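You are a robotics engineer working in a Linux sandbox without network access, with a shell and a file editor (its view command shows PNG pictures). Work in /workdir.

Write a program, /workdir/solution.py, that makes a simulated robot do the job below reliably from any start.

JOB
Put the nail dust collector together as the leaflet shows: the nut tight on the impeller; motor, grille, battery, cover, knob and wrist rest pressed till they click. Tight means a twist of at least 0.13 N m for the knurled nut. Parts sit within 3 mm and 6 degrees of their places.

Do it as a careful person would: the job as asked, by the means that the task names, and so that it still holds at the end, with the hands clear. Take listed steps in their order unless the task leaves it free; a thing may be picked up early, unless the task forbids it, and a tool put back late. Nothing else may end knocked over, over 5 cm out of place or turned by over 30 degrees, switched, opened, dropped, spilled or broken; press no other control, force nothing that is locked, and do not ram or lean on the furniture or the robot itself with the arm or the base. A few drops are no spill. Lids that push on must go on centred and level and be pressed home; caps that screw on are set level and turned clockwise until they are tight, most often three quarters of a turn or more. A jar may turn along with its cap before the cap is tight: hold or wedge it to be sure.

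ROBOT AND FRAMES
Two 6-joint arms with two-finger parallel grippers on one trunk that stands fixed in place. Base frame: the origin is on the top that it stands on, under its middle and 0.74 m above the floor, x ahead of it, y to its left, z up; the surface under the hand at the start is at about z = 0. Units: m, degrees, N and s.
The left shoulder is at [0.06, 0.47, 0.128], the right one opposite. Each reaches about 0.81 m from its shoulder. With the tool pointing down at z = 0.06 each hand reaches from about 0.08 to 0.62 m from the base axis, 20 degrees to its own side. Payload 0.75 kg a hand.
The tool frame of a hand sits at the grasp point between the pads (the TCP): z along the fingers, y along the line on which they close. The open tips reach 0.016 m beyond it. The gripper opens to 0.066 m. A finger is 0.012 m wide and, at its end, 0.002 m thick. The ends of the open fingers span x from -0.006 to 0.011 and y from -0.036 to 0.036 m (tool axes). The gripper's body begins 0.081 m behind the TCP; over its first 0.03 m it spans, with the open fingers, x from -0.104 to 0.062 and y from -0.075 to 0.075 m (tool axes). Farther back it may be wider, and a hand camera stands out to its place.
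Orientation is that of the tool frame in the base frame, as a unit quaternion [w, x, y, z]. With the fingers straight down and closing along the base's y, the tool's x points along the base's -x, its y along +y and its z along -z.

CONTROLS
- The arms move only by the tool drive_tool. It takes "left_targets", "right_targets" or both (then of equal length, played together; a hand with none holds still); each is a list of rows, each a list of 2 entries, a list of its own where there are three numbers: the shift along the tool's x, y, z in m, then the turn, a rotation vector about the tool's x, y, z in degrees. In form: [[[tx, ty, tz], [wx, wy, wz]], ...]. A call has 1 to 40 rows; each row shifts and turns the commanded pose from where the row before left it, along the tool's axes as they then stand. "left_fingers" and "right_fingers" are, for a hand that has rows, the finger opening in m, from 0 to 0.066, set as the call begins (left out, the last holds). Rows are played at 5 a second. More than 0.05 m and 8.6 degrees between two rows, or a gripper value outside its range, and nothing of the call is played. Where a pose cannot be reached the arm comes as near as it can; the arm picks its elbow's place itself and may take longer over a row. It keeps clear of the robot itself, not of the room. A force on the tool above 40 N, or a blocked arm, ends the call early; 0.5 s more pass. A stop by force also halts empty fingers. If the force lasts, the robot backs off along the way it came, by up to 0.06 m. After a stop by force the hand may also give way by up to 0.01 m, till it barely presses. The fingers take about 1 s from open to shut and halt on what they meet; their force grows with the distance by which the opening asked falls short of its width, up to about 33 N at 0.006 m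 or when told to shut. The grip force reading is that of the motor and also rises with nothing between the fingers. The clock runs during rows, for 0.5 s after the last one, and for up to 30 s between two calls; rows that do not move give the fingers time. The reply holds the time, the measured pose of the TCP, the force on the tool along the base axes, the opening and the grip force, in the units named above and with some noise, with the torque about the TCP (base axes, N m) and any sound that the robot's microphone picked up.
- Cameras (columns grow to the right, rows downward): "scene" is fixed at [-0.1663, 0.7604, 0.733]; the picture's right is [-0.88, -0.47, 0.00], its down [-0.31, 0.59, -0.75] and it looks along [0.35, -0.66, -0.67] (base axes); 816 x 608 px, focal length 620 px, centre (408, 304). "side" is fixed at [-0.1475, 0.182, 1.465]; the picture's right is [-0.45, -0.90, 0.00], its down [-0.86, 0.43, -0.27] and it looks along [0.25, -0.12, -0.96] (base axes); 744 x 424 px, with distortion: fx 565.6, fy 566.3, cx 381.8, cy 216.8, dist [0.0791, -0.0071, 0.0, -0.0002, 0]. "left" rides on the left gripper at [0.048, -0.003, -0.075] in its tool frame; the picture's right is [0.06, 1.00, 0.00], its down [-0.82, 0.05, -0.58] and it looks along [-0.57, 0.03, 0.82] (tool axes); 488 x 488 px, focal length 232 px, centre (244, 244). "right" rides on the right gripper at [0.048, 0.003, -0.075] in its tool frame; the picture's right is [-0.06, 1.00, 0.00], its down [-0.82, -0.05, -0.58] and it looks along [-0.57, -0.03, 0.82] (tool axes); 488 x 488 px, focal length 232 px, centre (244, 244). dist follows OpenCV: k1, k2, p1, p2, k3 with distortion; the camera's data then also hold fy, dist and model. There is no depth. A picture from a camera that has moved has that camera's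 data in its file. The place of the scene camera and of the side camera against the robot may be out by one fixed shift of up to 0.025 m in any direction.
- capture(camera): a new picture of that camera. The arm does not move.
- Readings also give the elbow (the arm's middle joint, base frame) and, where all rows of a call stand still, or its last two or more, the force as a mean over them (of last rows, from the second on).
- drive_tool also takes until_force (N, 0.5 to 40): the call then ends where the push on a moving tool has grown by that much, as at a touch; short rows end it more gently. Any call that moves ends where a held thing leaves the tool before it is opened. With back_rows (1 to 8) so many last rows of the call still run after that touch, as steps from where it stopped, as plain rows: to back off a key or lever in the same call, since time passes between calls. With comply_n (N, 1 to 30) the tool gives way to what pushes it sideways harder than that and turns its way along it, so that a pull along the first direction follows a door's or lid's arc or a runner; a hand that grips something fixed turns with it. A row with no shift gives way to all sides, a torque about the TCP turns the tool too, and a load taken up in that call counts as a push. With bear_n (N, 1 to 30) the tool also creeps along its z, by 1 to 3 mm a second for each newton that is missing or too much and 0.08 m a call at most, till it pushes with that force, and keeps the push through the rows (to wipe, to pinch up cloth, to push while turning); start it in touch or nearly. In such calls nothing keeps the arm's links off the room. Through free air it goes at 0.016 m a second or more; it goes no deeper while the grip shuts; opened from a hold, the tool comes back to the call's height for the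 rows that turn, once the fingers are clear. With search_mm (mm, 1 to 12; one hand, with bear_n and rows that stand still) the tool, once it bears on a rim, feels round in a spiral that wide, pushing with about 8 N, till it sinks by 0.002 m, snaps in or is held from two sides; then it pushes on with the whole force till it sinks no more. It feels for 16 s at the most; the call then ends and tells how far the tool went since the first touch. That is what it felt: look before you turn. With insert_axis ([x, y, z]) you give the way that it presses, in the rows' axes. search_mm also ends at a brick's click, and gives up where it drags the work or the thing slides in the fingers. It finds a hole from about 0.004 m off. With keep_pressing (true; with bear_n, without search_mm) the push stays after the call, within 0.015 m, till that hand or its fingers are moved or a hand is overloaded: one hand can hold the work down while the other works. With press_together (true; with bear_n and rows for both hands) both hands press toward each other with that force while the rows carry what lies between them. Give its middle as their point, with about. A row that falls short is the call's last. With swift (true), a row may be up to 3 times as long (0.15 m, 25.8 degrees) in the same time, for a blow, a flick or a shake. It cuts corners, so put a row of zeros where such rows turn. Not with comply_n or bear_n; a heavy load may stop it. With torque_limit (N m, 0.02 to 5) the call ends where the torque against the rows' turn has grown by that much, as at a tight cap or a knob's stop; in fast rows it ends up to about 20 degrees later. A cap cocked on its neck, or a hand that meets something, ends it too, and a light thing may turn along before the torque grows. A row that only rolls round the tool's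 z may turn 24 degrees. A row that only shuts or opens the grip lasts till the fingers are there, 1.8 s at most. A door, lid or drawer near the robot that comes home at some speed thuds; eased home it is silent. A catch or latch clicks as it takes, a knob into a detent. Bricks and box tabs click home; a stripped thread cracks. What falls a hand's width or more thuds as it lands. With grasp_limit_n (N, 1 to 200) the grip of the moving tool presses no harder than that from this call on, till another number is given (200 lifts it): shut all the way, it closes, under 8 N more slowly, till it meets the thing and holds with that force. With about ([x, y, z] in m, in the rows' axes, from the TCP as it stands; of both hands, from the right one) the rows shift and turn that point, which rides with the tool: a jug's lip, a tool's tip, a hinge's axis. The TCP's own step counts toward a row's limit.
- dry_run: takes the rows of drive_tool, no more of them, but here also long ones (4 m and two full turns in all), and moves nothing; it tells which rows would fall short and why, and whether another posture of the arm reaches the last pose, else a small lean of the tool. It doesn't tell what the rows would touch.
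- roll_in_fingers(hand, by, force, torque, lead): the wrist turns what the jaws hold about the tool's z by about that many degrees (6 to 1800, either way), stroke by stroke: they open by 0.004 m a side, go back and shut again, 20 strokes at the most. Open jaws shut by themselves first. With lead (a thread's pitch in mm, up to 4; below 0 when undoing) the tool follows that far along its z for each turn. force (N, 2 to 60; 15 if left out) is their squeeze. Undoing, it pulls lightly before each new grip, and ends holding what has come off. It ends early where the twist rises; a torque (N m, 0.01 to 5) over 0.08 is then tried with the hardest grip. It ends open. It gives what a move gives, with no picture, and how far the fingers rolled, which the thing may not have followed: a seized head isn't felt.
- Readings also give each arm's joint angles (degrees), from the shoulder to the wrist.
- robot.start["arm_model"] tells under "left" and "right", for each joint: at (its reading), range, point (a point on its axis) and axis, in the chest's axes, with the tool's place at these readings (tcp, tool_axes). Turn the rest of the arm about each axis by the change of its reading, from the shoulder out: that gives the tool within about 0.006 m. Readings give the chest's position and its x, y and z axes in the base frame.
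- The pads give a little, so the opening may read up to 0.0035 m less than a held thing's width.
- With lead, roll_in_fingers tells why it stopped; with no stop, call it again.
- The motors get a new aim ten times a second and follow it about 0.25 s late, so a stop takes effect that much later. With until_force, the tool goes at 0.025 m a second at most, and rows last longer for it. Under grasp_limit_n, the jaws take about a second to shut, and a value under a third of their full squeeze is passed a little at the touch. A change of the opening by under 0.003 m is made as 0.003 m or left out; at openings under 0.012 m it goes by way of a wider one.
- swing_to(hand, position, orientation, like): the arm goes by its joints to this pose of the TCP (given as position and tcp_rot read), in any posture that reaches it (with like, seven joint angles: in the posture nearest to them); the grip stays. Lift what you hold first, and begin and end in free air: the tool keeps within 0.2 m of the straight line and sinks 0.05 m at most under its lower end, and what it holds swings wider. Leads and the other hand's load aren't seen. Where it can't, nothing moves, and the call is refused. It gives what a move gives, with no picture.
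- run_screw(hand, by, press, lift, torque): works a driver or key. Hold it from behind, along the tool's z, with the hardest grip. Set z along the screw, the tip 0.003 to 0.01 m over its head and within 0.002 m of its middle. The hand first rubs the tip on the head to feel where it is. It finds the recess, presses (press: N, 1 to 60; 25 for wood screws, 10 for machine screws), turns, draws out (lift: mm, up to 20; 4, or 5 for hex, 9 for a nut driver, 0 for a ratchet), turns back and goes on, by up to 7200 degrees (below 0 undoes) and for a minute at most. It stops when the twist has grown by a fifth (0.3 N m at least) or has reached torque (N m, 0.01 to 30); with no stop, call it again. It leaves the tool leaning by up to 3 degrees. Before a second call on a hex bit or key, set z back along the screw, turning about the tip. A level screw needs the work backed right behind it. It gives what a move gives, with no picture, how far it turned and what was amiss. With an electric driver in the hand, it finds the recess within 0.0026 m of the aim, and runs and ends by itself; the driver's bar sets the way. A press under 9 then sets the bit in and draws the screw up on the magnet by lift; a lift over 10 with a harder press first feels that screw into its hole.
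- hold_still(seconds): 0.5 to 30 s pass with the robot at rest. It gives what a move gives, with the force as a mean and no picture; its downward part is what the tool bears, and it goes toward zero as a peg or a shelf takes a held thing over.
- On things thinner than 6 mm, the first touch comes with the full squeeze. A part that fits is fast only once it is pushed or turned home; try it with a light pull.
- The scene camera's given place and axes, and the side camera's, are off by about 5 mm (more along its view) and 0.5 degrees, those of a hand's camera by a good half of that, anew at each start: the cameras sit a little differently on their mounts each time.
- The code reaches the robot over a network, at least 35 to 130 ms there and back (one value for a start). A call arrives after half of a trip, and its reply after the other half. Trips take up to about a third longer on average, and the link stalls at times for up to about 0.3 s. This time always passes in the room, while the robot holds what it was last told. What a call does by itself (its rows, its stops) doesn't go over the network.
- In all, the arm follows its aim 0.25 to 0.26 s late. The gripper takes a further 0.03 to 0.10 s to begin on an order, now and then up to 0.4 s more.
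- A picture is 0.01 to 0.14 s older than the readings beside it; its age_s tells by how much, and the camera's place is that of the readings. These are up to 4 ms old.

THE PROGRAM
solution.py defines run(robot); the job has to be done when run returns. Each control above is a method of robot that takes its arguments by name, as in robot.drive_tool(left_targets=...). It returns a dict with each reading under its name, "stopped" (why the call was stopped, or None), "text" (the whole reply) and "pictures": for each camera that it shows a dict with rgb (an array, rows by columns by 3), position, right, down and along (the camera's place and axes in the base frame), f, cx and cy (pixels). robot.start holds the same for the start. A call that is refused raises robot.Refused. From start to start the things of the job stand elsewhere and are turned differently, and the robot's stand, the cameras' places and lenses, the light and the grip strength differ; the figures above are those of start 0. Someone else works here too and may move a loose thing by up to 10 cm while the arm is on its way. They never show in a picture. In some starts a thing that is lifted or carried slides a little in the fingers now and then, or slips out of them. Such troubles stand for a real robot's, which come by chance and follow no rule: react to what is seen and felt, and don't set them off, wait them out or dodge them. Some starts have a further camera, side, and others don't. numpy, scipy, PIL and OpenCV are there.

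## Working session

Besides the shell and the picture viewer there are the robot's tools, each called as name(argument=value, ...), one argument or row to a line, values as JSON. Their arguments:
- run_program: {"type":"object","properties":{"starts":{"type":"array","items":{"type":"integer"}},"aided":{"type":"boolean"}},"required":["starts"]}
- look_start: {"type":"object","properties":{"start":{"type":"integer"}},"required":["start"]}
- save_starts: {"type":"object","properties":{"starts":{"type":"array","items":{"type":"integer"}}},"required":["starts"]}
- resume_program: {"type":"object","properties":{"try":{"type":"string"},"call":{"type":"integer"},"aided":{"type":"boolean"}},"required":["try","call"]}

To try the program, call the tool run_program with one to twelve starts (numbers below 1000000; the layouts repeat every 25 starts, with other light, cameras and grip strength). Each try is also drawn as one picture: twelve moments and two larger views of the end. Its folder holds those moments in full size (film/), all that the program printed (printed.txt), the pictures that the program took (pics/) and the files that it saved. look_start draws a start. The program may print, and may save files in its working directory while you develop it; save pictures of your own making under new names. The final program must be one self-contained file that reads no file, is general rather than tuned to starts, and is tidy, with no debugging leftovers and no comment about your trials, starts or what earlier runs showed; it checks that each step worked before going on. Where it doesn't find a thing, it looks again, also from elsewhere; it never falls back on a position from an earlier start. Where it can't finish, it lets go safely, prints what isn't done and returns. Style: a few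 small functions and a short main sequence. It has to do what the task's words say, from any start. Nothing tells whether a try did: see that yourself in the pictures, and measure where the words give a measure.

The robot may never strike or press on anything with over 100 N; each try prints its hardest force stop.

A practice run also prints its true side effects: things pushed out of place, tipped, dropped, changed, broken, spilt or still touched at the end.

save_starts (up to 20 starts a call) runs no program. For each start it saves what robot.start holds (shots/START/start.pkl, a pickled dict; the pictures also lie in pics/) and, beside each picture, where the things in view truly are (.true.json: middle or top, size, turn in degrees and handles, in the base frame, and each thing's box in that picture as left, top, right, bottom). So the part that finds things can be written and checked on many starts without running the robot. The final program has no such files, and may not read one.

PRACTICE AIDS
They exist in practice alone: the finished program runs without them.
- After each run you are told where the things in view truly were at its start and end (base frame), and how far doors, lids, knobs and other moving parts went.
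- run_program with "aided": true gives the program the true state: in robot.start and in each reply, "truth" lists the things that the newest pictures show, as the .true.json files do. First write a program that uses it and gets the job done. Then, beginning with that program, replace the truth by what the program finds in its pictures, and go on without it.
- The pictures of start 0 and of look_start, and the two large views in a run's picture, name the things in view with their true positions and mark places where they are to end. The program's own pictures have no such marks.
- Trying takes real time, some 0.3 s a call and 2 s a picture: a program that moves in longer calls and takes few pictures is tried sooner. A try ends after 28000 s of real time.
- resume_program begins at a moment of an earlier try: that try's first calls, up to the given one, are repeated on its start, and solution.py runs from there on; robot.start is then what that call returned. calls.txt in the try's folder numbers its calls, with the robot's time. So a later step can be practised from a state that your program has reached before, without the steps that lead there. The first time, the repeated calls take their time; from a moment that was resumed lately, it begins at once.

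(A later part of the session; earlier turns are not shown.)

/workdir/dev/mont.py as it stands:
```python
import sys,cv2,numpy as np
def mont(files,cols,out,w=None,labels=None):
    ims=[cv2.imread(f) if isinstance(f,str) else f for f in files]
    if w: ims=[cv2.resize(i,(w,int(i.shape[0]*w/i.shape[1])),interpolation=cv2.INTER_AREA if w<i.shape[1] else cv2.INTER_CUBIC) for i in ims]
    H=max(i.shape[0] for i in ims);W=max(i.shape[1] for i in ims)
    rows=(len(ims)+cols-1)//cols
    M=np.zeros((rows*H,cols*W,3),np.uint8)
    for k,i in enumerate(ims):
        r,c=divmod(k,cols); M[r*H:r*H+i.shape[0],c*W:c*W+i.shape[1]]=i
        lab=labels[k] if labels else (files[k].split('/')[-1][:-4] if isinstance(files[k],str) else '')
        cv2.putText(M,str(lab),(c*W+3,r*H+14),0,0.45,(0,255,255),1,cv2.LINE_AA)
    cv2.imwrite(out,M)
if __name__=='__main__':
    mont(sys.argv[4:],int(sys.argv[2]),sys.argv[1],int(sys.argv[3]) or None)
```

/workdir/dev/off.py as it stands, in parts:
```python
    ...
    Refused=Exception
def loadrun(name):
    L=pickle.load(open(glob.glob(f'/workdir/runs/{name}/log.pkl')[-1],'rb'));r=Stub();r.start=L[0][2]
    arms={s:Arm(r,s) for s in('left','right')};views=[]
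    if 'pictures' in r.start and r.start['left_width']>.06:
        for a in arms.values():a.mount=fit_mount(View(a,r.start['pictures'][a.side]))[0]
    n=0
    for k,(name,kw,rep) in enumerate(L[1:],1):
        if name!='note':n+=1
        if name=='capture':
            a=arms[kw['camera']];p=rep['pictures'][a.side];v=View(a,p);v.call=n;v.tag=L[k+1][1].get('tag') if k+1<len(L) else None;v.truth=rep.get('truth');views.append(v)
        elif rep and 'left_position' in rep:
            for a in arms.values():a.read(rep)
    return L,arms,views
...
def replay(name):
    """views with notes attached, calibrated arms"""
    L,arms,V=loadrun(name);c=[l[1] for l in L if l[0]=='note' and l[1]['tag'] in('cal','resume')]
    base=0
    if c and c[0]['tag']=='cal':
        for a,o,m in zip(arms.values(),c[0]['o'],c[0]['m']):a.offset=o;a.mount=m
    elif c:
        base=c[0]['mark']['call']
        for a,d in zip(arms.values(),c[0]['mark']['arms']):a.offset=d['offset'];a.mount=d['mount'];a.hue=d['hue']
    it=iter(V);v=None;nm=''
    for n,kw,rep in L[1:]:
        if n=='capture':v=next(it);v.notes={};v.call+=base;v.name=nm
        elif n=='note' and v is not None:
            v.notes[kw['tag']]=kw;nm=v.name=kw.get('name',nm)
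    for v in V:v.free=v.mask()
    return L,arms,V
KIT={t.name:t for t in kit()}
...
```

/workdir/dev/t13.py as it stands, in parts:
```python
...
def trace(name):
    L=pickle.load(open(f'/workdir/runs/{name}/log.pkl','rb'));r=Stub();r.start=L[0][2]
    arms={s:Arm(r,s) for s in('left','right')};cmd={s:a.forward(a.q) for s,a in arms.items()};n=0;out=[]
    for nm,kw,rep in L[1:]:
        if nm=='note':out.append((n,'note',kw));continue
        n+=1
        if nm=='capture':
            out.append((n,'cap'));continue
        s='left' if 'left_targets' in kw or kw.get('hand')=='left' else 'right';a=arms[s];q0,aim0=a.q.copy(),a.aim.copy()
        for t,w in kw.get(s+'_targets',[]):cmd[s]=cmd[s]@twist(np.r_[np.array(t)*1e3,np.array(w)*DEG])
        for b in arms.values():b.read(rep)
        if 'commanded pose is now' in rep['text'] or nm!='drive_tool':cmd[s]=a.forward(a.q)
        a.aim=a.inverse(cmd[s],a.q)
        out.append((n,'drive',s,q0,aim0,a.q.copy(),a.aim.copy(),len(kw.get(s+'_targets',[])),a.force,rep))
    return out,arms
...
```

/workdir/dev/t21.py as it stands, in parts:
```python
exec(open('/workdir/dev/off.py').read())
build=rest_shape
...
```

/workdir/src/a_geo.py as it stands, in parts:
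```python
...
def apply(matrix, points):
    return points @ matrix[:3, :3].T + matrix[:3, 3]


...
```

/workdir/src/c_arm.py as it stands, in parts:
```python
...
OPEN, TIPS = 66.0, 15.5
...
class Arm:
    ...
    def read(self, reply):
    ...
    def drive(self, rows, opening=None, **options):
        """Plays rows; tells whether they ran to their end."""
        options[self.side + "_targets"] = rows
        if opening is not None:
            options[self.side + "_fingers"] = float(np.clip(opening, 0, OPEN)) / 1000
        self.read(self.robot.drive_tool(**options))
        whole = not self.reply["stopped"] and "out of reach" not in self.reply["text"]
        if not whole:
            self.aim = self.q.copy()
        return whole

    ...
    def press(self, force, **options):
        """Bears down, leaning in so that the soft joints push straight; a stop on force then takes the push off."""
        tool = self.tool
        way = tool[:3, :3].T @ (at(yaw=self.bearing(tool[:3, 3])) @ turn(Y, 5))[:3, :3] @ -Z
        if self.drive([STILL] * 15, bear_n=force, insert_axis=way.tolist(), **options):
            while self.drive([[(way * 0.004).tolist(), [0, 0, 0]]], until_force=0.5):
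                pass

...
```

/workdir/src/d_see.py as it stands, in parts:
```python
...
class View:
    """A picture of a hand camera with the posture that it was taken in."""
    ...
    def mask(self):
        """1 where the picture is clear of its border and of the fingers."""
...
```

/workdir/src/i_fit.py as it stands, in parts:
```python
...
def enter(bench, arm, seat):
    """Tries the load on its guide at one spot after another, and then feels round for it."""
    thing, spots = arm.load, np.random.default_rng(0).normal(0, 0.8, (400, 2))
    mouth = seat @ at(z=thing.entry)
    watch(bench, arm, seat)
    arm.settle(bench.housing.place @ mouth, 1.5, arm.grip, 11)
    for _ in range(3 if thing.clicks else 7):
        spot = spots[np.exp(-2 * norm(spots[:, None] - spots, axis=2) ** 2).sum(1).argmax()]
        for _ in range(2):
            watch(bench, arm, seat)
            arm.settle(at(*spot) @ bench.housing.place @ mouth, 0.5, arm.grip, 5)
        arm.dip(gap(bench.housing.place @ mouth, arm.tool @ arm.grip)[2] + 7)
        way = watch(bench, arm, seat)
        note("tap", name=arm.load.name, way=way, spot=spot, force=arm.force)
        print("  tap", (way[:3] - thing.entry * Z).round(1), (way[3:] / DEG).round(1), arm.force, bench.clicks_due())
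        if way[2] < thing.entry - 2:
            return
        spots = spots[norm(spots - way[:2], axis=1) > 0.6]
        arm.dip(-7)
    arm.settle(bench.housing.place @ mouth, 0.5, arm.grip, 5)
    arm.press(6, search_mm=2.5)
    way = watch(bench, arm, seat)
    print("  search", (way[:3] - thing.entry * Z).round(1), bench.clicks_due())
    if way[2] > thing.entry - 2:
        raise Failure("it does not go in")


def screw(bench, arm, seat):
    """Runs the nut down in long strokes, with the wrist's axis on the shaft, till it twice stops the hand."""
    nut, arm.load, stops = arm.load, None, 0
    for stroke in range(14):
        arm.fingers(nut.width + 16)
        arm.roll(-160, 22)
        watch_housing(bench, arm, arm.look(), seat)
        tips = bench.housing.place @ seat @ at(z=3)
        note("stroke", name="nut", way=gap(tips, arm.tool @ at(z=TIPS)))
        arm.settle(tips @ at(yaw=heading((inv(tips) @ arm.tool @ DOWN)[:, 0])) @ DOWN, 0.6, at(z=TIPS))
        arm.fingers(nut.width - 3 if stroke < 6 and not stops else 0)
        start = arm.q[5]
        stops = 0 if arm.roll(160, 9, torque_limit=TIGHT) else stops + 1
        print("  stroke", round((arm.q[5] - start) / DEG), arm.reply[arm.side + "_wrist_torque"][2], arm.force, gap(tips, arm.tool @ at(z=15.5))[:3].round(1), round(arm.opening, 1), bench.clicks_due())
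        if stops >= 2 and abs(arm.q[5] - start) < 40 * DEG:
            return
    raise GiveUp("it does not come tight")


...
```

```bash
cd /workdir; for n in 0 2 7 11; do echo "== $n"; cut -c1-130 runs/016_start$n/printed.txt; done
```

```text
== 0
motor right 8.2 False 156
motor right 4.5 True 189
  tap [-0.3 -0.4 -2.7] [-2.   1.9  0.1] [-2.2 -5.2  4.7] 0
  home [ 1.3  1.4 -5.2] [-0.9  1.7  0.1] due 0
  seen [-0.5 -1.   0. ] [-1.3 -1.9 -0.3] 0.72
impeller left 0.3 True 258
  tap [-0.2  0.5 -5.2] [-0.1 -0.3 -0. ] [0.1 2.5 1.5] 0
  home [-0.3  0.2 -1.1] [-0.6 -0.5  0. ] due 0
  seen [ 0.1 -0.  -2.8] [ 0.3 -0.4  0. ] 0.67
nut right 1.4 True 333
Trouble with the nut: it lies askew in the fingers.
nut right 1.4 True 355
Trouble with the nut: it lies askew in the fingers.
nut right 1.4 True 380
Trouble with the nut: the fingers met something.
nut right 1.4 True 394
Trouble with the nut: the fingers met something.
nut right 1.4 True 411
Trouble with the nut: the fingers met something.
nut right 1.4 True 427
Trouble with the nut: the fingers met something.
nut right 1.4 True 442
Trouble with the nut: it lies askew in the fingers.
nut right 1.4 True 469
Trouble with the nut: the fingers met something.
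nut right 1.4 True 485
Trouble with the nut: the fingers met something.
nut right 1.4 True 498
Trouble with the nut: the fingers met something.
Not done: nut, filter, grille, battery, cover, knob, rest (all tries failed).
calls 247 cpu 106
== 2
motor right 8.7 False 158
motor right 4.7 True 195
  tap [-1.5 -0.5 -1.4] [-1.9  0.2  0. ] [-1.  -4.   4.3] 0
  tap [-0.2  1.5 -8.1] [ 0.8  0.3 -0. ] [-2.  -6.6  1.3] 0
  home [ 0.5  2.7 -5.2] [ 1.   0.6 -1.3] due 0
  seen [-0.1 -0.8  1.2] [0.9 1.4 0.3] 0.6
impeller left 0.1 True 282
  tap [-0.2  0.6 -8.9] [ 1.5  0.5 -0. ] [-0.1  0.6  0.7] 0
  home [ 0.1 -0.3 -1.4] [1.4 0.4 0. ] due 0
  seen [ 0.5 -0.4 -3. ] [ 0.1 -0.  -0. ] 0.72
nut right 1.4 True 352
Trouble with the nut: it lies askew in the fingers.
nut right 1.4 True 391
Trouble with the nut: it lies askew in the fingers.
nut right 1.4 True 418
  tap [ 0.4  1.2 -5.7] [ 2.  -0.6  0.2] [-1.8 -3.3  0.9] 0
  stroke 318 0.12 [-0.5 -2.2  0.7] [-1.  -2.  -0.8] 22.7 1
  stroke 318 0.1 [0.5 0.6 4. ] [-2.  -2.2 -1.4] 22.7 1
  stroke 319 0.12 [1.9 4.8 5.3] [ 0.1 -1.2 -2.2] 23.1 1
  stroke 320 0.09 [-0.7 -0.1  3.9] [-0.  -0.3 -2.1] 22.7 1
  stroke 319 0.08 [2.2 5.9 5.9] [ 0.3  0.7 -0.2] 23.0 1
  stroke 318 0.13 [ 0.5 -1.  -0.3] [-0.3 -0.1 -1.5] 22.9 1
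  stroke 289 -0.13 [2.  6.2 1.6] [-0.6  0.4 -2. ] 22.4 1
  stroke 19 -0.17 [2.7 6.1 4.4] [ 0.1  0.5 -1.3] 22.2 1
  seen [ 0.5 -0.4 -0.6] [-0.2 -0.2 -0. ] 0.5
filter left 0.1 True 658
  tap [-0.3 -0.6 -5.7] [-4.1 -0.1 -0. ] [0.2 2.2 2.8] 0
  home [-0.2 -0.7  6.2] [-6.9 -0.2  0. ] due 0
  seen [-0.2  0.9 -1.2] [-0.2 -0.1  0.1] 0.71
grille left 0.1 True 711
Trouble with the grille: the left arm was stopped on its way.
grille left 0.0 True 811
  tap [-0.6  0.6 -3.7] [-0.   0.1  0. ] [-1.   4.6  2.1] 0
  home [ 0.   0.1 -0.8] [-1.1 -0.5  0.1] due 0
  seen [-0.5  0.5  1.5] [-0.1  0.3  0.1] 0.6
battery right 0.7 True 877
  tap [-0.  -0.3 -5.8] [-0.4 -1.8  0. ] [-1.3 -3.  -1.1] 0
  home [ 1.2  0.4 -1.9] [ 0.6  1.7 -0.1] due 0
  seen [ 0.1  0.1 -2.1] [-0.1  2.6 -0. ] 0.93
cover right 0.5 True 931
  tap [-0.6 -0.7 -6.7] [-0.8  0.5  0.1] [ 0.2 -1.8  0.3] 0
  home [-0.2  0.1 -0.2] [ 0.5 -0.2  0.1] due 0
  seen [-0.3 -0.   0.2] [ 0.1 -0.5  0.1] 0.54
knob right 0.0 True 979
  tap [ 0.3 -0.2 -6.7] [-0.8 -0.1  0.1] [ 0.5 -3.5  0.4] 0
  home [ 0.5  0.4 -1.1] [ 0.3 -0.3  0. ] due 0
  seen [-0.1  0.   0.8] [ 0.8  0.2 -0. ] 0.65
rest right 0.7 True 1028
Trouble with the rest: the housing is not where it was.
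rest right 0.7 True 1120
Trouble with the rest: the housing is not where it was.
rest right 0.7 True 1213
Trouble with the rest: the housing is not where it was.
rest right 0.7 True 1305
Trouble with the rest: the housing is not where it was.
rest right 0.7 True 1399
Trouble with the rest: the housing is not where it was.
rest right 0.7 True 1496
Trouble with the rest: the housing is not where it was.
rest right 0.8 True 1593
Trouble with the rest: the housing is not where it was.
rest right 0.7 True 1689
Trouble with the rest: the housing is not where it was.
rest right 0.7 True 1786
Trouble with the rest: the housing is not where it was.
rest right 0.8 True 1888
Trouble with the rest: the housing is not where it was.
Not done: rest (all tries failed).
calls 923 cpu 296
== 7
motor right 8.7 False 155
motor right 4.4 True 199
  tap [ 0.6  0.6 -5.7] [-1.1  0.3  0.4] [-0.7 -2.1  2. ] 0
  home [ 0.8  2.  -4.9] [-0.5  0.3 -0. ] due 0
  seen [-0.4 -0.9  0.9] [0.6 1.3 0.1] 0.7
impeller left 1.7 True 259
  tap [ 0.3 -0.9 -5.6] [ 0.1 -0.  -0.2] [-0.7  2.6  2.1] 0
  home [ 0.3 -0.6  0.6] [ 0.1 -0.  -0.2] due 0
  seen [ 0.5 -0.7 -3. ] [-0.1 -0.5 -0. ] 0.76
nut right 1.1 True 308
  tap [ 0.1  0.2 -5.5] [-0.6  0.4  0.4] [-1.3 -3.2  3.3] 0
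  stroke 319 0.08 [-1.  -1.   4.6] [ 0.2  0.3 -0.7] 22.8 0
  stroke 318 0.09 [0.7 1.1 4.2] [-0.9 -2.  -1.2] 23.5 0
  stroke 319 0.11 [-2.  -2.2  0.7] [-1.  -2.  -2.3] 22.8 0
  stroke 319 0.07 [0.4 4.  1.6] [-0.2 -0.1 -2.7] 23.1 0
  stroke 318 0.06 [-0.2  1.8  2.7] [-0.3 -0.6 -2.5] 23.1 0
  stroke 319 0.08 [-1.6 -3.9  2.8] [-1.9 -3.3 -2.1] 22.8 1
  stroke 260 -0.28 [0.3 0.9 1.7] [-0.1 -2.4 -0.1] 22.8 0
  stroke 13 -0.3 [-0.2  1.   1.4] [0.1 0.1 0.4] 22.1 1
  seen [ 0.6 -0.1 -0.9] [ 0.1 -0.5 -0. ] 0.59
filter right 1.3 True 542
Trouble with the filter: the housing is not where it was.
filter right 1.3 True 649
Trouble with the filter: the housing is not where it was.
filter right 1.3 True 756
Trouble with the filter: the housing is not where it was.
filter right 1.3 True 862
Trouble with the filter: the housing is not where it was.
filter right 1.3 True 974
Trouble with the filter: the housing is not where it was.
filter right 1.3 True 1081
Trouble with the filter: the housing is not where it was.
filter right 1.2 True 1192
Trouble with the filter: the housing is not where it was.
filter right 1.2 True 1298
Trouble with the filter: the housing is not where it was.
filter right 1.2 True 1402
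Trouble with the filter: the housing is not where it was.
filter right 1.2 True 1511
Trouble with the filter: the housing is not where it was.
Not done: filter, grille, battery, cover, knob, rest (all tries failed).
calls 653 cpu 387
== 11
motor right 7.5 False 158
motor right 4.4 True 197
  tap [-0.9 -1.5 -1.3] [-0.4  0.8 -1.1] [-0.4 -3.7  6.3] 0
  tap [ 1.  -0.  -2.2] [-0.3 -0.2 -0.3] [-0.2 -3.3  6. ] 0
  home [ 1.7  2.  -6.2] [-0.8  0.  -0.4] due 0
  seen [-0.6 -0.9 -0.3] [-0.8 -0.9 -0.2] 0.65
impeller left 0.1 True 291
  tap [ -0.    0.6 -10. ] [ 0.9 -0.2  0. ] [-1.3  6.  -0.4] 0
  home [ 0.2 -0.4 -2. ] [ 1.1 -0.1  0.2] due 0
  seen [ 0.4 -0.5 -3. ] [ 0.1 -0.3 -0. ] 0.77
nut right 1.2 True 356
Trouble with the nut: the fingers met something.
nut right 1.2 True 372
  tap [-0.9 -0.7 -2.6] [-0.5 -0.3  0.3] [-1.8 -7.   4.9] 0
  stroke 320 0.04 [0.8 3.6 0.5] [-0.1  0.5 -1.5] 22.9 0
  stroke 48 -0.03 [-0.4 -0.7  0.1] [ 4.9 -3.8 -2. ] 21.0 0
  stroke 319 0.05 [-0.4  0.6  0.1] [-0.6 -0.   1.1] 22.5 0
  stroke 44 0.06 [ 1.9 -0.2  1.3] [ 5.5 -3.  -0.5] 20.8 0
  stroke 318 0.08 [-0.7  0.2  1.4] [ 0.7 -0.4  0.4] 22.3 0
  stroke 319 0.07 [-2.  -2.9  2.2] [ 0.  -0.9 -2.2] 22.9 1
  stroke 318 0.1 [2.  4.8 2.7] [-0.3 -1.8 -2. ] 22.9 0
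  stroke 319 0.08 [-0.2 -5.7  0.1] [0.7 0.1 0.1] 22.5 0
  stroke 319 0.09 [-1.  -6.1  0.3] [ 0.7 -0.1 -0.8] 22.5 0
  stroke 319 0.05 [-0.2 -0.5 -0.1] [ 0.2  1.8 -1.3] 22.9 0
  stroke 319 0.07 [-1.5 -5.2 -0.1] [ 0.4 -0.5 -1.2] 22.3 0
  stroke 300 -0.13 [-0.9 -3.8  0.4] [-1.7  0.8 -1.5] 22.5 1
  stroke 34 0.07 [3.1 0.9 1.9] [ 4.9 -1.   2. ] 0.0 1
  seen [-0.   0.4 -1.7] [ 0.4 -0.9  0. ] 0.66
filter left 0.1 True 739
  tap [-0.3  0.4 -6.9] [ 0.6  0.1 -0. ] [0.4 3.4 0.8] 0
  home [-0.  -0.5 -1.1] [ 0.3 -0.1  0.1] due 0
  seen [0.2 0.7 0.9] [ 0.1 -1.9 -0.2] 0.73
grille left 0.1 True 800
  tap [-1.1  0.3 -1.2] [-0.2  1.  -0. ] [-0.6  5.3  6.4] 0
  tap [ 0.3  0.  -4.9] [-0.  -0.5  0.1] [-1.6  4.7  4.4] 0
  home [ 0.7  1.3 -0.5] [-1.8  0.2  0.2] due 0
  seen [0.5 0.8 0.7] [-1.2 -0.2 -0.1] 0.6
battery right 0.6 True 955
  tap [ 1.  -0.5 -5.9] [-0.6  1.3 -0.1] [-0.9 -1.7 -0.4] 0
  home [ 3.9 -0.2 -4.1] [ 0.1 -0.8  0.3] due 0
  seen [ 0.5  0.2 -1.4] [-0.   0.7  0. ] 0.95
cover right 0.9 True 1033
Trouble with the cover: the fingers met something.
cover right 1.6 True 1054
Trouble with the cover: the fingers met something.
cover right 1.6 True 1069
Trouble with the cover: the fingers met something.
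cover right 1.7 True 1093
Trouble with the cover: the fingers met something.
Trouble with the cover: the right arm was stopped on its way.
Trouble with the cover: the right arm was stopped on its way.
Trouble with the cover: the right arm was stopped on its way.
Trouble with the cover: the right arm was stopped on its way.
Trouble with the cover: the right arm was stopped on its way.
Trouble with the cover: the right arm was stopped on its way.
Not done: cover, knob, rest (all tries failed).
  File "solution.py", line 1324, in run
  File "solution.py", line 810, in park
  File "solution.py", line 836, in travel
<run_path>.Failure: the right arm was stopped on its way
calls 532 cpu 141
```

```bash
cd /workdir; cat > dev/t22.py <<'E'
exec(open('/workdir/dev/off.py').read())
for run in sys.argv[1:]:
    L,arms,V=replay(run);k=0;print('==',run);prev=None
    for n,kw,r in L[1:]:
        if n=='note':continue
        k+=1
        if n=='drive_tool':
            s='left' if 'left_targets' in kw else 'right';a=arms[s];a.read(r)
            if (r['stopped'] and not any(x in kw for x in('until_force','torque_limit','search_mm'))) or 'out of reach' in r['text']:
                print(k,s,len(kw[s+'_targets']),'tips',apply(a.tool,TIPS*Z),'from',prev[s],'F',a.force,'o',round(a.opening),'|',[l[:260] for l in r['text'].split('\n') if l.startswith('stopped') or 'reach' in l or 'heard' in l])
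            prev=prev or {};prev[s]=apply(a.tool,TIPS*Z)
E
python dev/t22.py 016_start0 016_start2 016_start11
```

```text
bash:  4109 Killed                     python dev/t22.py 016_start0 016_start2 016_start11
```

```bash
cd /workdir; free -m; df -h . | tail -1; du -sh runs/016*; python - <<'E'
p='/workdir/dev/off.py';s=open(p).read()
s=s.replace("def loadrun(name):",'''class Lazy(View):
    last=[]
    def __init__(s,arm,p):
        s.arm,s.q,s.opening,s.pic=arm,arm.q.copy(),arm.opening,p
    def __getattr__(s,k):
        if k not in('focal','centre','rgb','soft','light','tint','rays','free'):raise AttributeError(k)
        q,o=s.arm.q,s.arm.opening;s.arm.q,s.arm.opening=s.q,s.opening;View.__init__(s,s.arm,s.pic);s.arm.q,s.arm.opening=q,o
        Lazy.last.append(s)
        if len(Lazy.last)>40:
            x=Lazy.last.pop(0)
            for kk in('rgb','soft','light','tint','rays','free'):x.__dict__.pop(kk,None)
        return s.__dict__[k]
def loadrun(name):''').replace("v=View(a,p);v.call=n","v=Lazy(a,p);v.call=n").replace("    for v in V:v.free=v.mask()\n","")
open(p,'w').write(s)
E
python dev/t22.py 016_start0 016_start2 016_start11
```

```text
               total        used        free      shared  buff/cache   available
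Mem:            3984         237        3845          13          50        3746
Swap:              0           0           0
/dev/vda        252G  3.4G   78G   5% /
89M	runs/016_start0
145M	runs/016_start11
348M	runs/016_start2
253M	runs/016_start7
== 016_start0
150 right 6 tips [ 125.65 -282.08    0.28] from [ 127.32 -283.74    0.  ] F [-1.2  1.4  3.4] o 26 | ['stopped in row 1 (right hand): the force on the tool passed its limit at 40 N (the readings are from after the stop); the commanded pose is now the measured one']
166 right 6 tips [ 127.15 -282.34    0.42] from [ 126.32 -282.39   -0.11] F [ 1.4 -2.   5.2] o 29 | ['stopped in row 1 (right hand): the force on the tool passed its limit at 41 N (the readings are from after the stop); the commanded pose is now the measured one']
179 right 8 tips [ 124.17 -281.98    0.2 ] from [ 124.34 -281.68   17.48] F [ 1.7 -0.6  4.2] o 33 | ['stopped in row 8 (right hand): the force on the tool passed its limit at 43 N (the readings are from after the stop); the commanded pose is now the measured one']
188 right 8 tips [ 124.07 -280.82    0.31] from [ 124.34 -282.14   17.62] F [ 0.6 -0.1  5.9] o 34 | ['stopped in row 8 (right hand): the force on the tool passed its limit at 44 N (the readings are from after the stop); the commanded pose is now the measured one']
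196 right 9 tips [ 124.21 -281.3    -0.01] from [ 125.01 -280.2    18.97] F [0.3 0.1 5.2] o 33 | ['stopped in row 9 (right hand): the force on the tool passed its limit at 43 N (the readings are from after the stop); the commanded pose is now the measured one']
204 right 8 tips [ 123.25 -281.48    0.1 ] from [ 124.82 -281.74   17.51] F [ 1.3 -0.4  5.4] o 34 | ['stopped in row 8 (right hand): the force on the tool passed its limit at 40 N (the readings are from after the stop); the commanded pose is now the measured one']
215 right 6 tips [ 124.82 -282.49    0.21] from [ 124.29 -282.54   -0.01] F [ 3.1 -2.4  6.3] o 30 | ['stopped in row 1 (right hand): the force on the tool passed its limit at 40 N (the readings are from after the stop); the commanded pose is now the measured one']
228 right 9 tips [ 121.86 -280.01    0.19] from [ 123.03 -280.36   19.08] F [0.8 0.8 5.6] o 33 | ['stopped in row 9 (right hand): the force on the tool passed its limit at 42 N (the readings are from after the stop); the commanded pose is now the measured one']
235 right 9 tips [ 122.1  -281.14    0.4 ] from [ 122.46 -280.39   18.69] F [ 1.1 -0.4  3.9] o 34 | ['stopped in row 9 (right hand): the force on the tool passed its limit at 41 N (the readings are from after the stop); the commanded pose is now the measured one']
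242 right 8 tips [ 121.87 -281.47    0.1 ] from [ 122.53 -279.89   17.28] F [0.9 0.6 4.8] o 34 | ['stopped in row 8 (right hand): the force on the tool passed its limit at 40 N (the readings are from after the stop); the commanded pose is now the measured one']
== 016_start2
163 right 6 tips [ 268.68 -411.31    0.45] from [ 267.64 -409.32    0.15] F [ 1.7 -3.5  2.6] o 30 | ['stopped in row 1 (right hand): the force on the tool passed its limit at 40 N (the readings are from after the stop); the commanded pose is now the measured one']
181 right 6 tips [ 269.93 -408.71    0.24] from [ 270.   -409.84    0.04] F [-0.1 -2.   2.8] o 27 | ['stopped in row 1 (right hand): the force on the tool passed its limit at 40 N (the readings are from after the stop); the commanded pose is now the measured one']
187 right 8 tips [ 271.87 -410.41    9.56] from [ 272.96 -410.26   23.32] F [-1.3 -1.1  5.2] o 27 | ['stopped in row 8 (right hand): the force on the tool passed its limit at 44 N (the readings are from after the stop); the commanded pose is now the measured one']
324 left 21 tips [314.63  92.32 118.82] from [404.67 422.22 109.35] F [ 1.2 -0.7  0. ] o 0 | ['stopped in row 15 (left hand): the held thing left the tool; the commanded pose is now the measured one']
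723 right 10 tips [ 454.42 -272.45   26.3 ] from [ 453.56 -275.08  114.98] F [1.8 0.1 2.9] o 0 | ['stopped in row 9 (right hand): the held thing left the tool; the commanded pose is now the measured one']
== 016_start11
156 right 8 tips [ 138.85 -274.71    0.3 ] from [ 138.37 -275.8    14.9 ] F [-0.8  0.7  2. ] o 34 | ['stopped in row 8 (right hand): the force on the tool passed its limit at 41 N (the readings are from after the stop); the commanded pose is now the measured one']
459 right 11 tips [ 155.29 -348.07   59.38] from [ 156.33 -343.54   96.12] F [-0.5  1.5  3.1] o 55 | ["right hand out of reach, approached as far as the arm can: row 5 (row 5: the arm would meet the robot's body; short by 0.011 m and 0.0 degrees)"]
461 right 8 tips [ 155.85 -351.89   55.34] from [ 155.29 -348.07   59.38] F [-0.9  1.4  2.4] o 55 | ["right hand out of reach, approached as far as the arm can: row 1 (row 1: the arm would meet the robot's body; short by 0.009 m and 1.0 degrees)"]
462 right 8 tips [ 155.64 -352.18   55.14] from [ 155.85 -351.89   55.34] F [-0.4  2.9  3.1] o 55 | ["right hand out of reach, approached as far as the arm can: row 1 (row 1: the arm would meet the robot's body; short by 0.012 m and 1.0 degrees)"]
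463 right 8 tips [ 155.54 -352.28   55.04] from [ 155.64 -352.18   55.14] F [0.2 1.6 1.9] o 55 | ["right hand out of reach, approached as far as the arm can: row 1 (row 1: the arm would meet the robot's body; short by 0.013 m and 1.0 degrees)"]
464 right 8 tips [ 155.54 -352.38   54.84] from [ 155.54 -352.28   55.04] F [-0.8  1.3  1.9] o 55 | ["right hand out of reach, approached as far as the arm can: row 1 (row 1: the arm would meet the robot's body; short by 0.012 m and 1.0 degrees)"]
465 right 8 tips [ 155.31 -352.33   54.56] from [ 155.54 -352.38   54.84] F [-1.   1.7  1.2] o 55 | ["right hand out of reach, approached as far as the arm can: row 1 (row 1: the arm would meet the robot's body; short by 0.012 m and 1.0 degrees)"]
466 right 8 tips [ 155.21 -352.43   54.45] from [ 155.31 -352.33   54.56] F [-0.6  1.3  2.2] o 55 | ["right hand out of reach, approached as far as the arm can: row 1 (row 1: the arm would meet the robot's body; short by 0.012 m and 1.0 degrees)"]
467 right 8 tips [ 155.21 -352.52   54.35] from [ 155.21 -352.43   54.45] F [-0.6  0.9  1.8] o 55 | ["right hand out of reach, approached as far as the arm can: row 1 (row 1: the arm would meet the robot's body; short by 0.012 m and 1.0 degrees)"]
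468 right 8 tips [ 155.11 -352.62   54.25] from [ 155.21 -352.52   54.35] F [0.3 1.5 1.8] o 55 | ["right hand out of reach, approached as far as the arm can: row 1 (row 1: the arm would meet the robot's body; short by 0.013 m and 1.0 degrees)"]
469 right 8 tips [ 155.11 -352.72   54.15] from [ 155.11 -352.62   54.25] F [-1.2  2.   1.5] o 55 | ["right hand out of reach, approached as far as the arm can: row 1 (row 1: the arm would meet the robot's body; short by 0.012 m and 1.0 degrees)"]
470 right 8 tips [ 154.99 -352.85   54.07] from [ 155.11 -352.72   54.15] F [0.1 1.2 1.8] o 55 | ["right hand out of reach, approached as far as the arm can: row 1 (row 1: the arm would meet the robot's body; short by 0.012 m and 1.0 degrees)"]
471 right 8 tips [ 155.11 -353.29   54.05] from [ 154.99 -352.85   54.07] F [-1.4  1.9  0.6] o 55 | ["right hand out of reach, approached as far as the arm can: row 1 (row 1: the arm would meet the robot's body; short by 0.011 m and 1.0 degrees)"]
472 right 8 tips [ 155.11 -353.38   53.95] from [ 155.11 -353.29   54.05] F [-0.9  0.9  1.3] o 55 | ["right hand out of reach, approached as far as the arm can: row 1 (row 1: the arm would meet the robot's body; short by 0.013 m and 1.0 degrees)"]
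473 right 12 tips [ 155.01 -353.48   53.85] from [ 155.11 -353.38   53.95] F [-0.1  2.1  1.7] o 55 | ["right hand out of reach, approached as far as the arm can: row 1 (row 1: the arm would meet the robot's body; short by 0.011 m and 1.0 degrees)"]
482 right 8 tips [ 155.07 -346.33   27.42] from [ 155.29 -346.08   28.17] F [0.2 0.9 1.1] o 55 | ["right hand out of reach, approached as far as the arm can: row 2 (row 2: the arm would meet the robot's body; short by 0.007 m and 0.0 degrees)"]
487 right 11 tips [ 151.72 -344.17   39.95] from [ 148.3  -333.87   95.09] F [-1.1  1.7  4.3] o 55 | ["right hand out of reach, approached as far as the arm can: row 7 (row 7: the arm would meet the robot's body; short by 0.007 m and 0.0 degrees)"]
489 right 7 tips [ 153.77 -347.45   34.52] from [ 151.72 -344.17   39.95] F [-0.3  2.8  3.1] o 55 | ["right hand out of reach, approached as far as the arm can: row 2 (row 2: the arm would meet the robot's body; short by 0.004 m and 0.0 degrees)"]
492 right 8 tips [ 153.17 -345.46   27.53] from [ 153.21 -345.34   27.61] F [-1.3  0.6  2.4] o 55 | ["right hand out of reach, approached as far as the arm can: row 1 (row 1: the arm would meet the robot's body; short by 0.006 m and 1.0 degrees)"]
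493 right 8 tips [ 153.17 -345.56   27.43] from [ 153.17 -345.46   27.53] F [-0.7  0.5  1.2] o 55 | ["right hand out of reach, approached as far as the arm can: row 1 (row 1: the arm would meet the robot's body; short by 0.008 m and 2.0 degrees)"]
494 right 8 tips [ 153.17 -345.65   27.43] from [ 153.17 -345.56   27.43] F [-0.7  1.9  1. ] o 55 | ["right hand out of reach, approached as far as the arm can: row 1 (row 1: the arm would meet the robot's body; short by 0.008 m and 2.0 degrees)"]
495 right 8 tips [ 153.07 -345.76   27.33] from [ 153.17 -345.65   27.43] F [-1.1  2.7  1.1] o 55 | ["right hand out of reach, approached as far as the arm can: row 1 (row 1: the arm would meet the robot's body; short by 0.009 m and 2.0 degrees)"]
496 right 8 tips [ 153.36 -345.84   27.33] from [ 153.07 -345.76   27.33] F [0.  1.2 1. ] o 55 | ["right hand out of reach, approached as far as the arm can: row 1 (row 1: the arm would meet the robot's body; short by 0.01 m and 2.0 degrees)"]
497 right 8 tips [ 153.35 -345.94   27.33] from [ 153.36 -345.84   27.33] F [-1.   1.6  0.8] o 55 | ["right hand out of reach, approached as far as the arm can: row 1 (row 1: the arm would meet the robot's body; short by 0.009 m and 2.0 degrees)"]
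498 right 8 tips [ 153.35 -346.04   27.23] from [ 153.35 -345.94   27.33] F [-0.1  1.4  1.1] o 55 | ["right hand out of reach, approached as far as the arm can: row 1 (row 1: the arm would meet the robot's body; short by 0.009 m and 2.0 degrees)"]
499 right 8 tips [ 153.27 -346.11   27.24] from [ 153.35 -346.04   27.23] F [-0.2  2.1  1. ] o 55 | ["right hand out of reach, approached as far as the arm can: row 1 (row 1: the arm would meet the robot's body; short by 0.012 m and 3.0 degrees)"]
500 right 8 tips [ 153.32 -346.26   27.15] from [ 153.27 -346.11   27.24] F [-0.9  1.8  1.2] o 55 | ["right hand out of reach, approached as far as the arm can: row 1 (row 1: the arm would meet the robot's body; short by 0.01 m and 3.0 degrees)"]
501 right 8 tips [ 153.32 -346.35   27.15] from [ 153.32 -346.26   27.15] F [-1.6  1.8  1.1] o 55 | ["right hand out of reach, approached as far as the arm can: row 1 (row 1: the arm would meet the robot's body; short by 0.012 m and 3.0 degrees)"]
506 right 11 tips [ 154.3  -344.34   37.39] from [ 149.38 -332.91   93.48] F [-0.2  1.5  2.7] o 55 | ["right hand out of reach, approached as far as the arm can: row 7 (row 7: the arm would meet the robot's body; short by 0.004 m and 0.0 degrees)"]
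520 right 9 tips [ 154.   -345.45   28.31] from [ 154.   -345.25   28.41] F [-1.1  2.4  2.4] o 55 | ["right hand out of reach, approached as far as the arm can: row 2 (row 2: the arm would meet the robot's body; short by 0.004 m and 0.0 degrees)"]
522 right 12 tips [ 157.81 -343.56   28.59] from [ 156.8  -343.96   28.54] F [1.3 0.9 3.2] o 65 | ["right hand out of reach, approached as far as the arm can: row 1 (row 1: the arm would meet the robot's body; short by 0.004 m and 1.0 degrees)", "stopped in row 1 (right hand): the arm was blocked (hand on the robot's body); the commanded pose is now the measured one"]
523 right 8 tips [ 157.85 -343.21   28.69] from [ 157.81 -343.56   28.59] F [2.3 0.9 1.8] o 66 | ["right hand out of reach, approached as far as the arm can: row 1 (row 1: the arm would meet the robot's body; short by 0.005 m and 3.0 degrees)"]
524 right 8 tips [ 157.94 -343.05   28.77] from [ 157.85 -343.21   28.69] F [1.9 0.2 1.7] o 66 | ["right hand out of reach, approached as far as the arm can: row 1 (row 1: the arm would meet the robot's body; short by 0.006 m and 3.0 degrees)"]
525 right 8 tips [ 157.94 -343.05   28.87] from [ 157.94 -343.05   28.77] F [1.2 1.4 2.6] o 66 | ["right hand out of reach, approached as far as the arm can: row 1 (row 1: the arm would meet the robot's body; short by 0.007 m and 3.0 degrees)"]
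526 right 8 tips [ 157.61 -342.93   28.6 ] from [ 157.94 -343.05   28.87] F [0.7 0.7 1.9] o 66 | ["right hand out of reach, approached as far as the arm can: row 1 (row 1: the arm would meet the robot's body; short by 0.006 m and 3.0 degrees)"]
527 right 8 tips [ 157.61 -342.83   28.6 ] from [ 157.61 -342.93   28.6 ] F [0.1 1.  2.4] o 66 | ["right hand out of reach, approached as far as the arm can: row 1 (row 1: the arm would meet the robot's body; short by 0.006 m and 3.0 degrees)"]
528 right 8 tips [ 157.56 -343.47   27.53] from [ 157.61 -342.83   28.6 ] F [-0.5  1.   3.1] o 66 | ["right hand out of reach, approached as far as the arm can: row 1 (row 1: the arm would meet the robot's body; short by 0.005 m and 3.0 degrees)"]
531 right 12 tips [ 157.73 -343.19   27.56] from [ 157.73 -343.29   27.46] F [0.4 1.  1.4] o 66 | ["right hand out of reach, approached as far as the arm can: row 1 (row 1: the arm would meet the robot's body; short by 0.007 m and 2.0 degrees)"]
532 right 25 tips [ 157.73 -343.19   27.56] from [ 157.73 -343.19   27.56] F [-0.2  1.  -0.1] o 66 | ["right hand out of reach, approached as far as the arm can: row 1 (row 1: the arm would meet the robot's body; short by 0.011 m and 2.0 degrees)"]
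```

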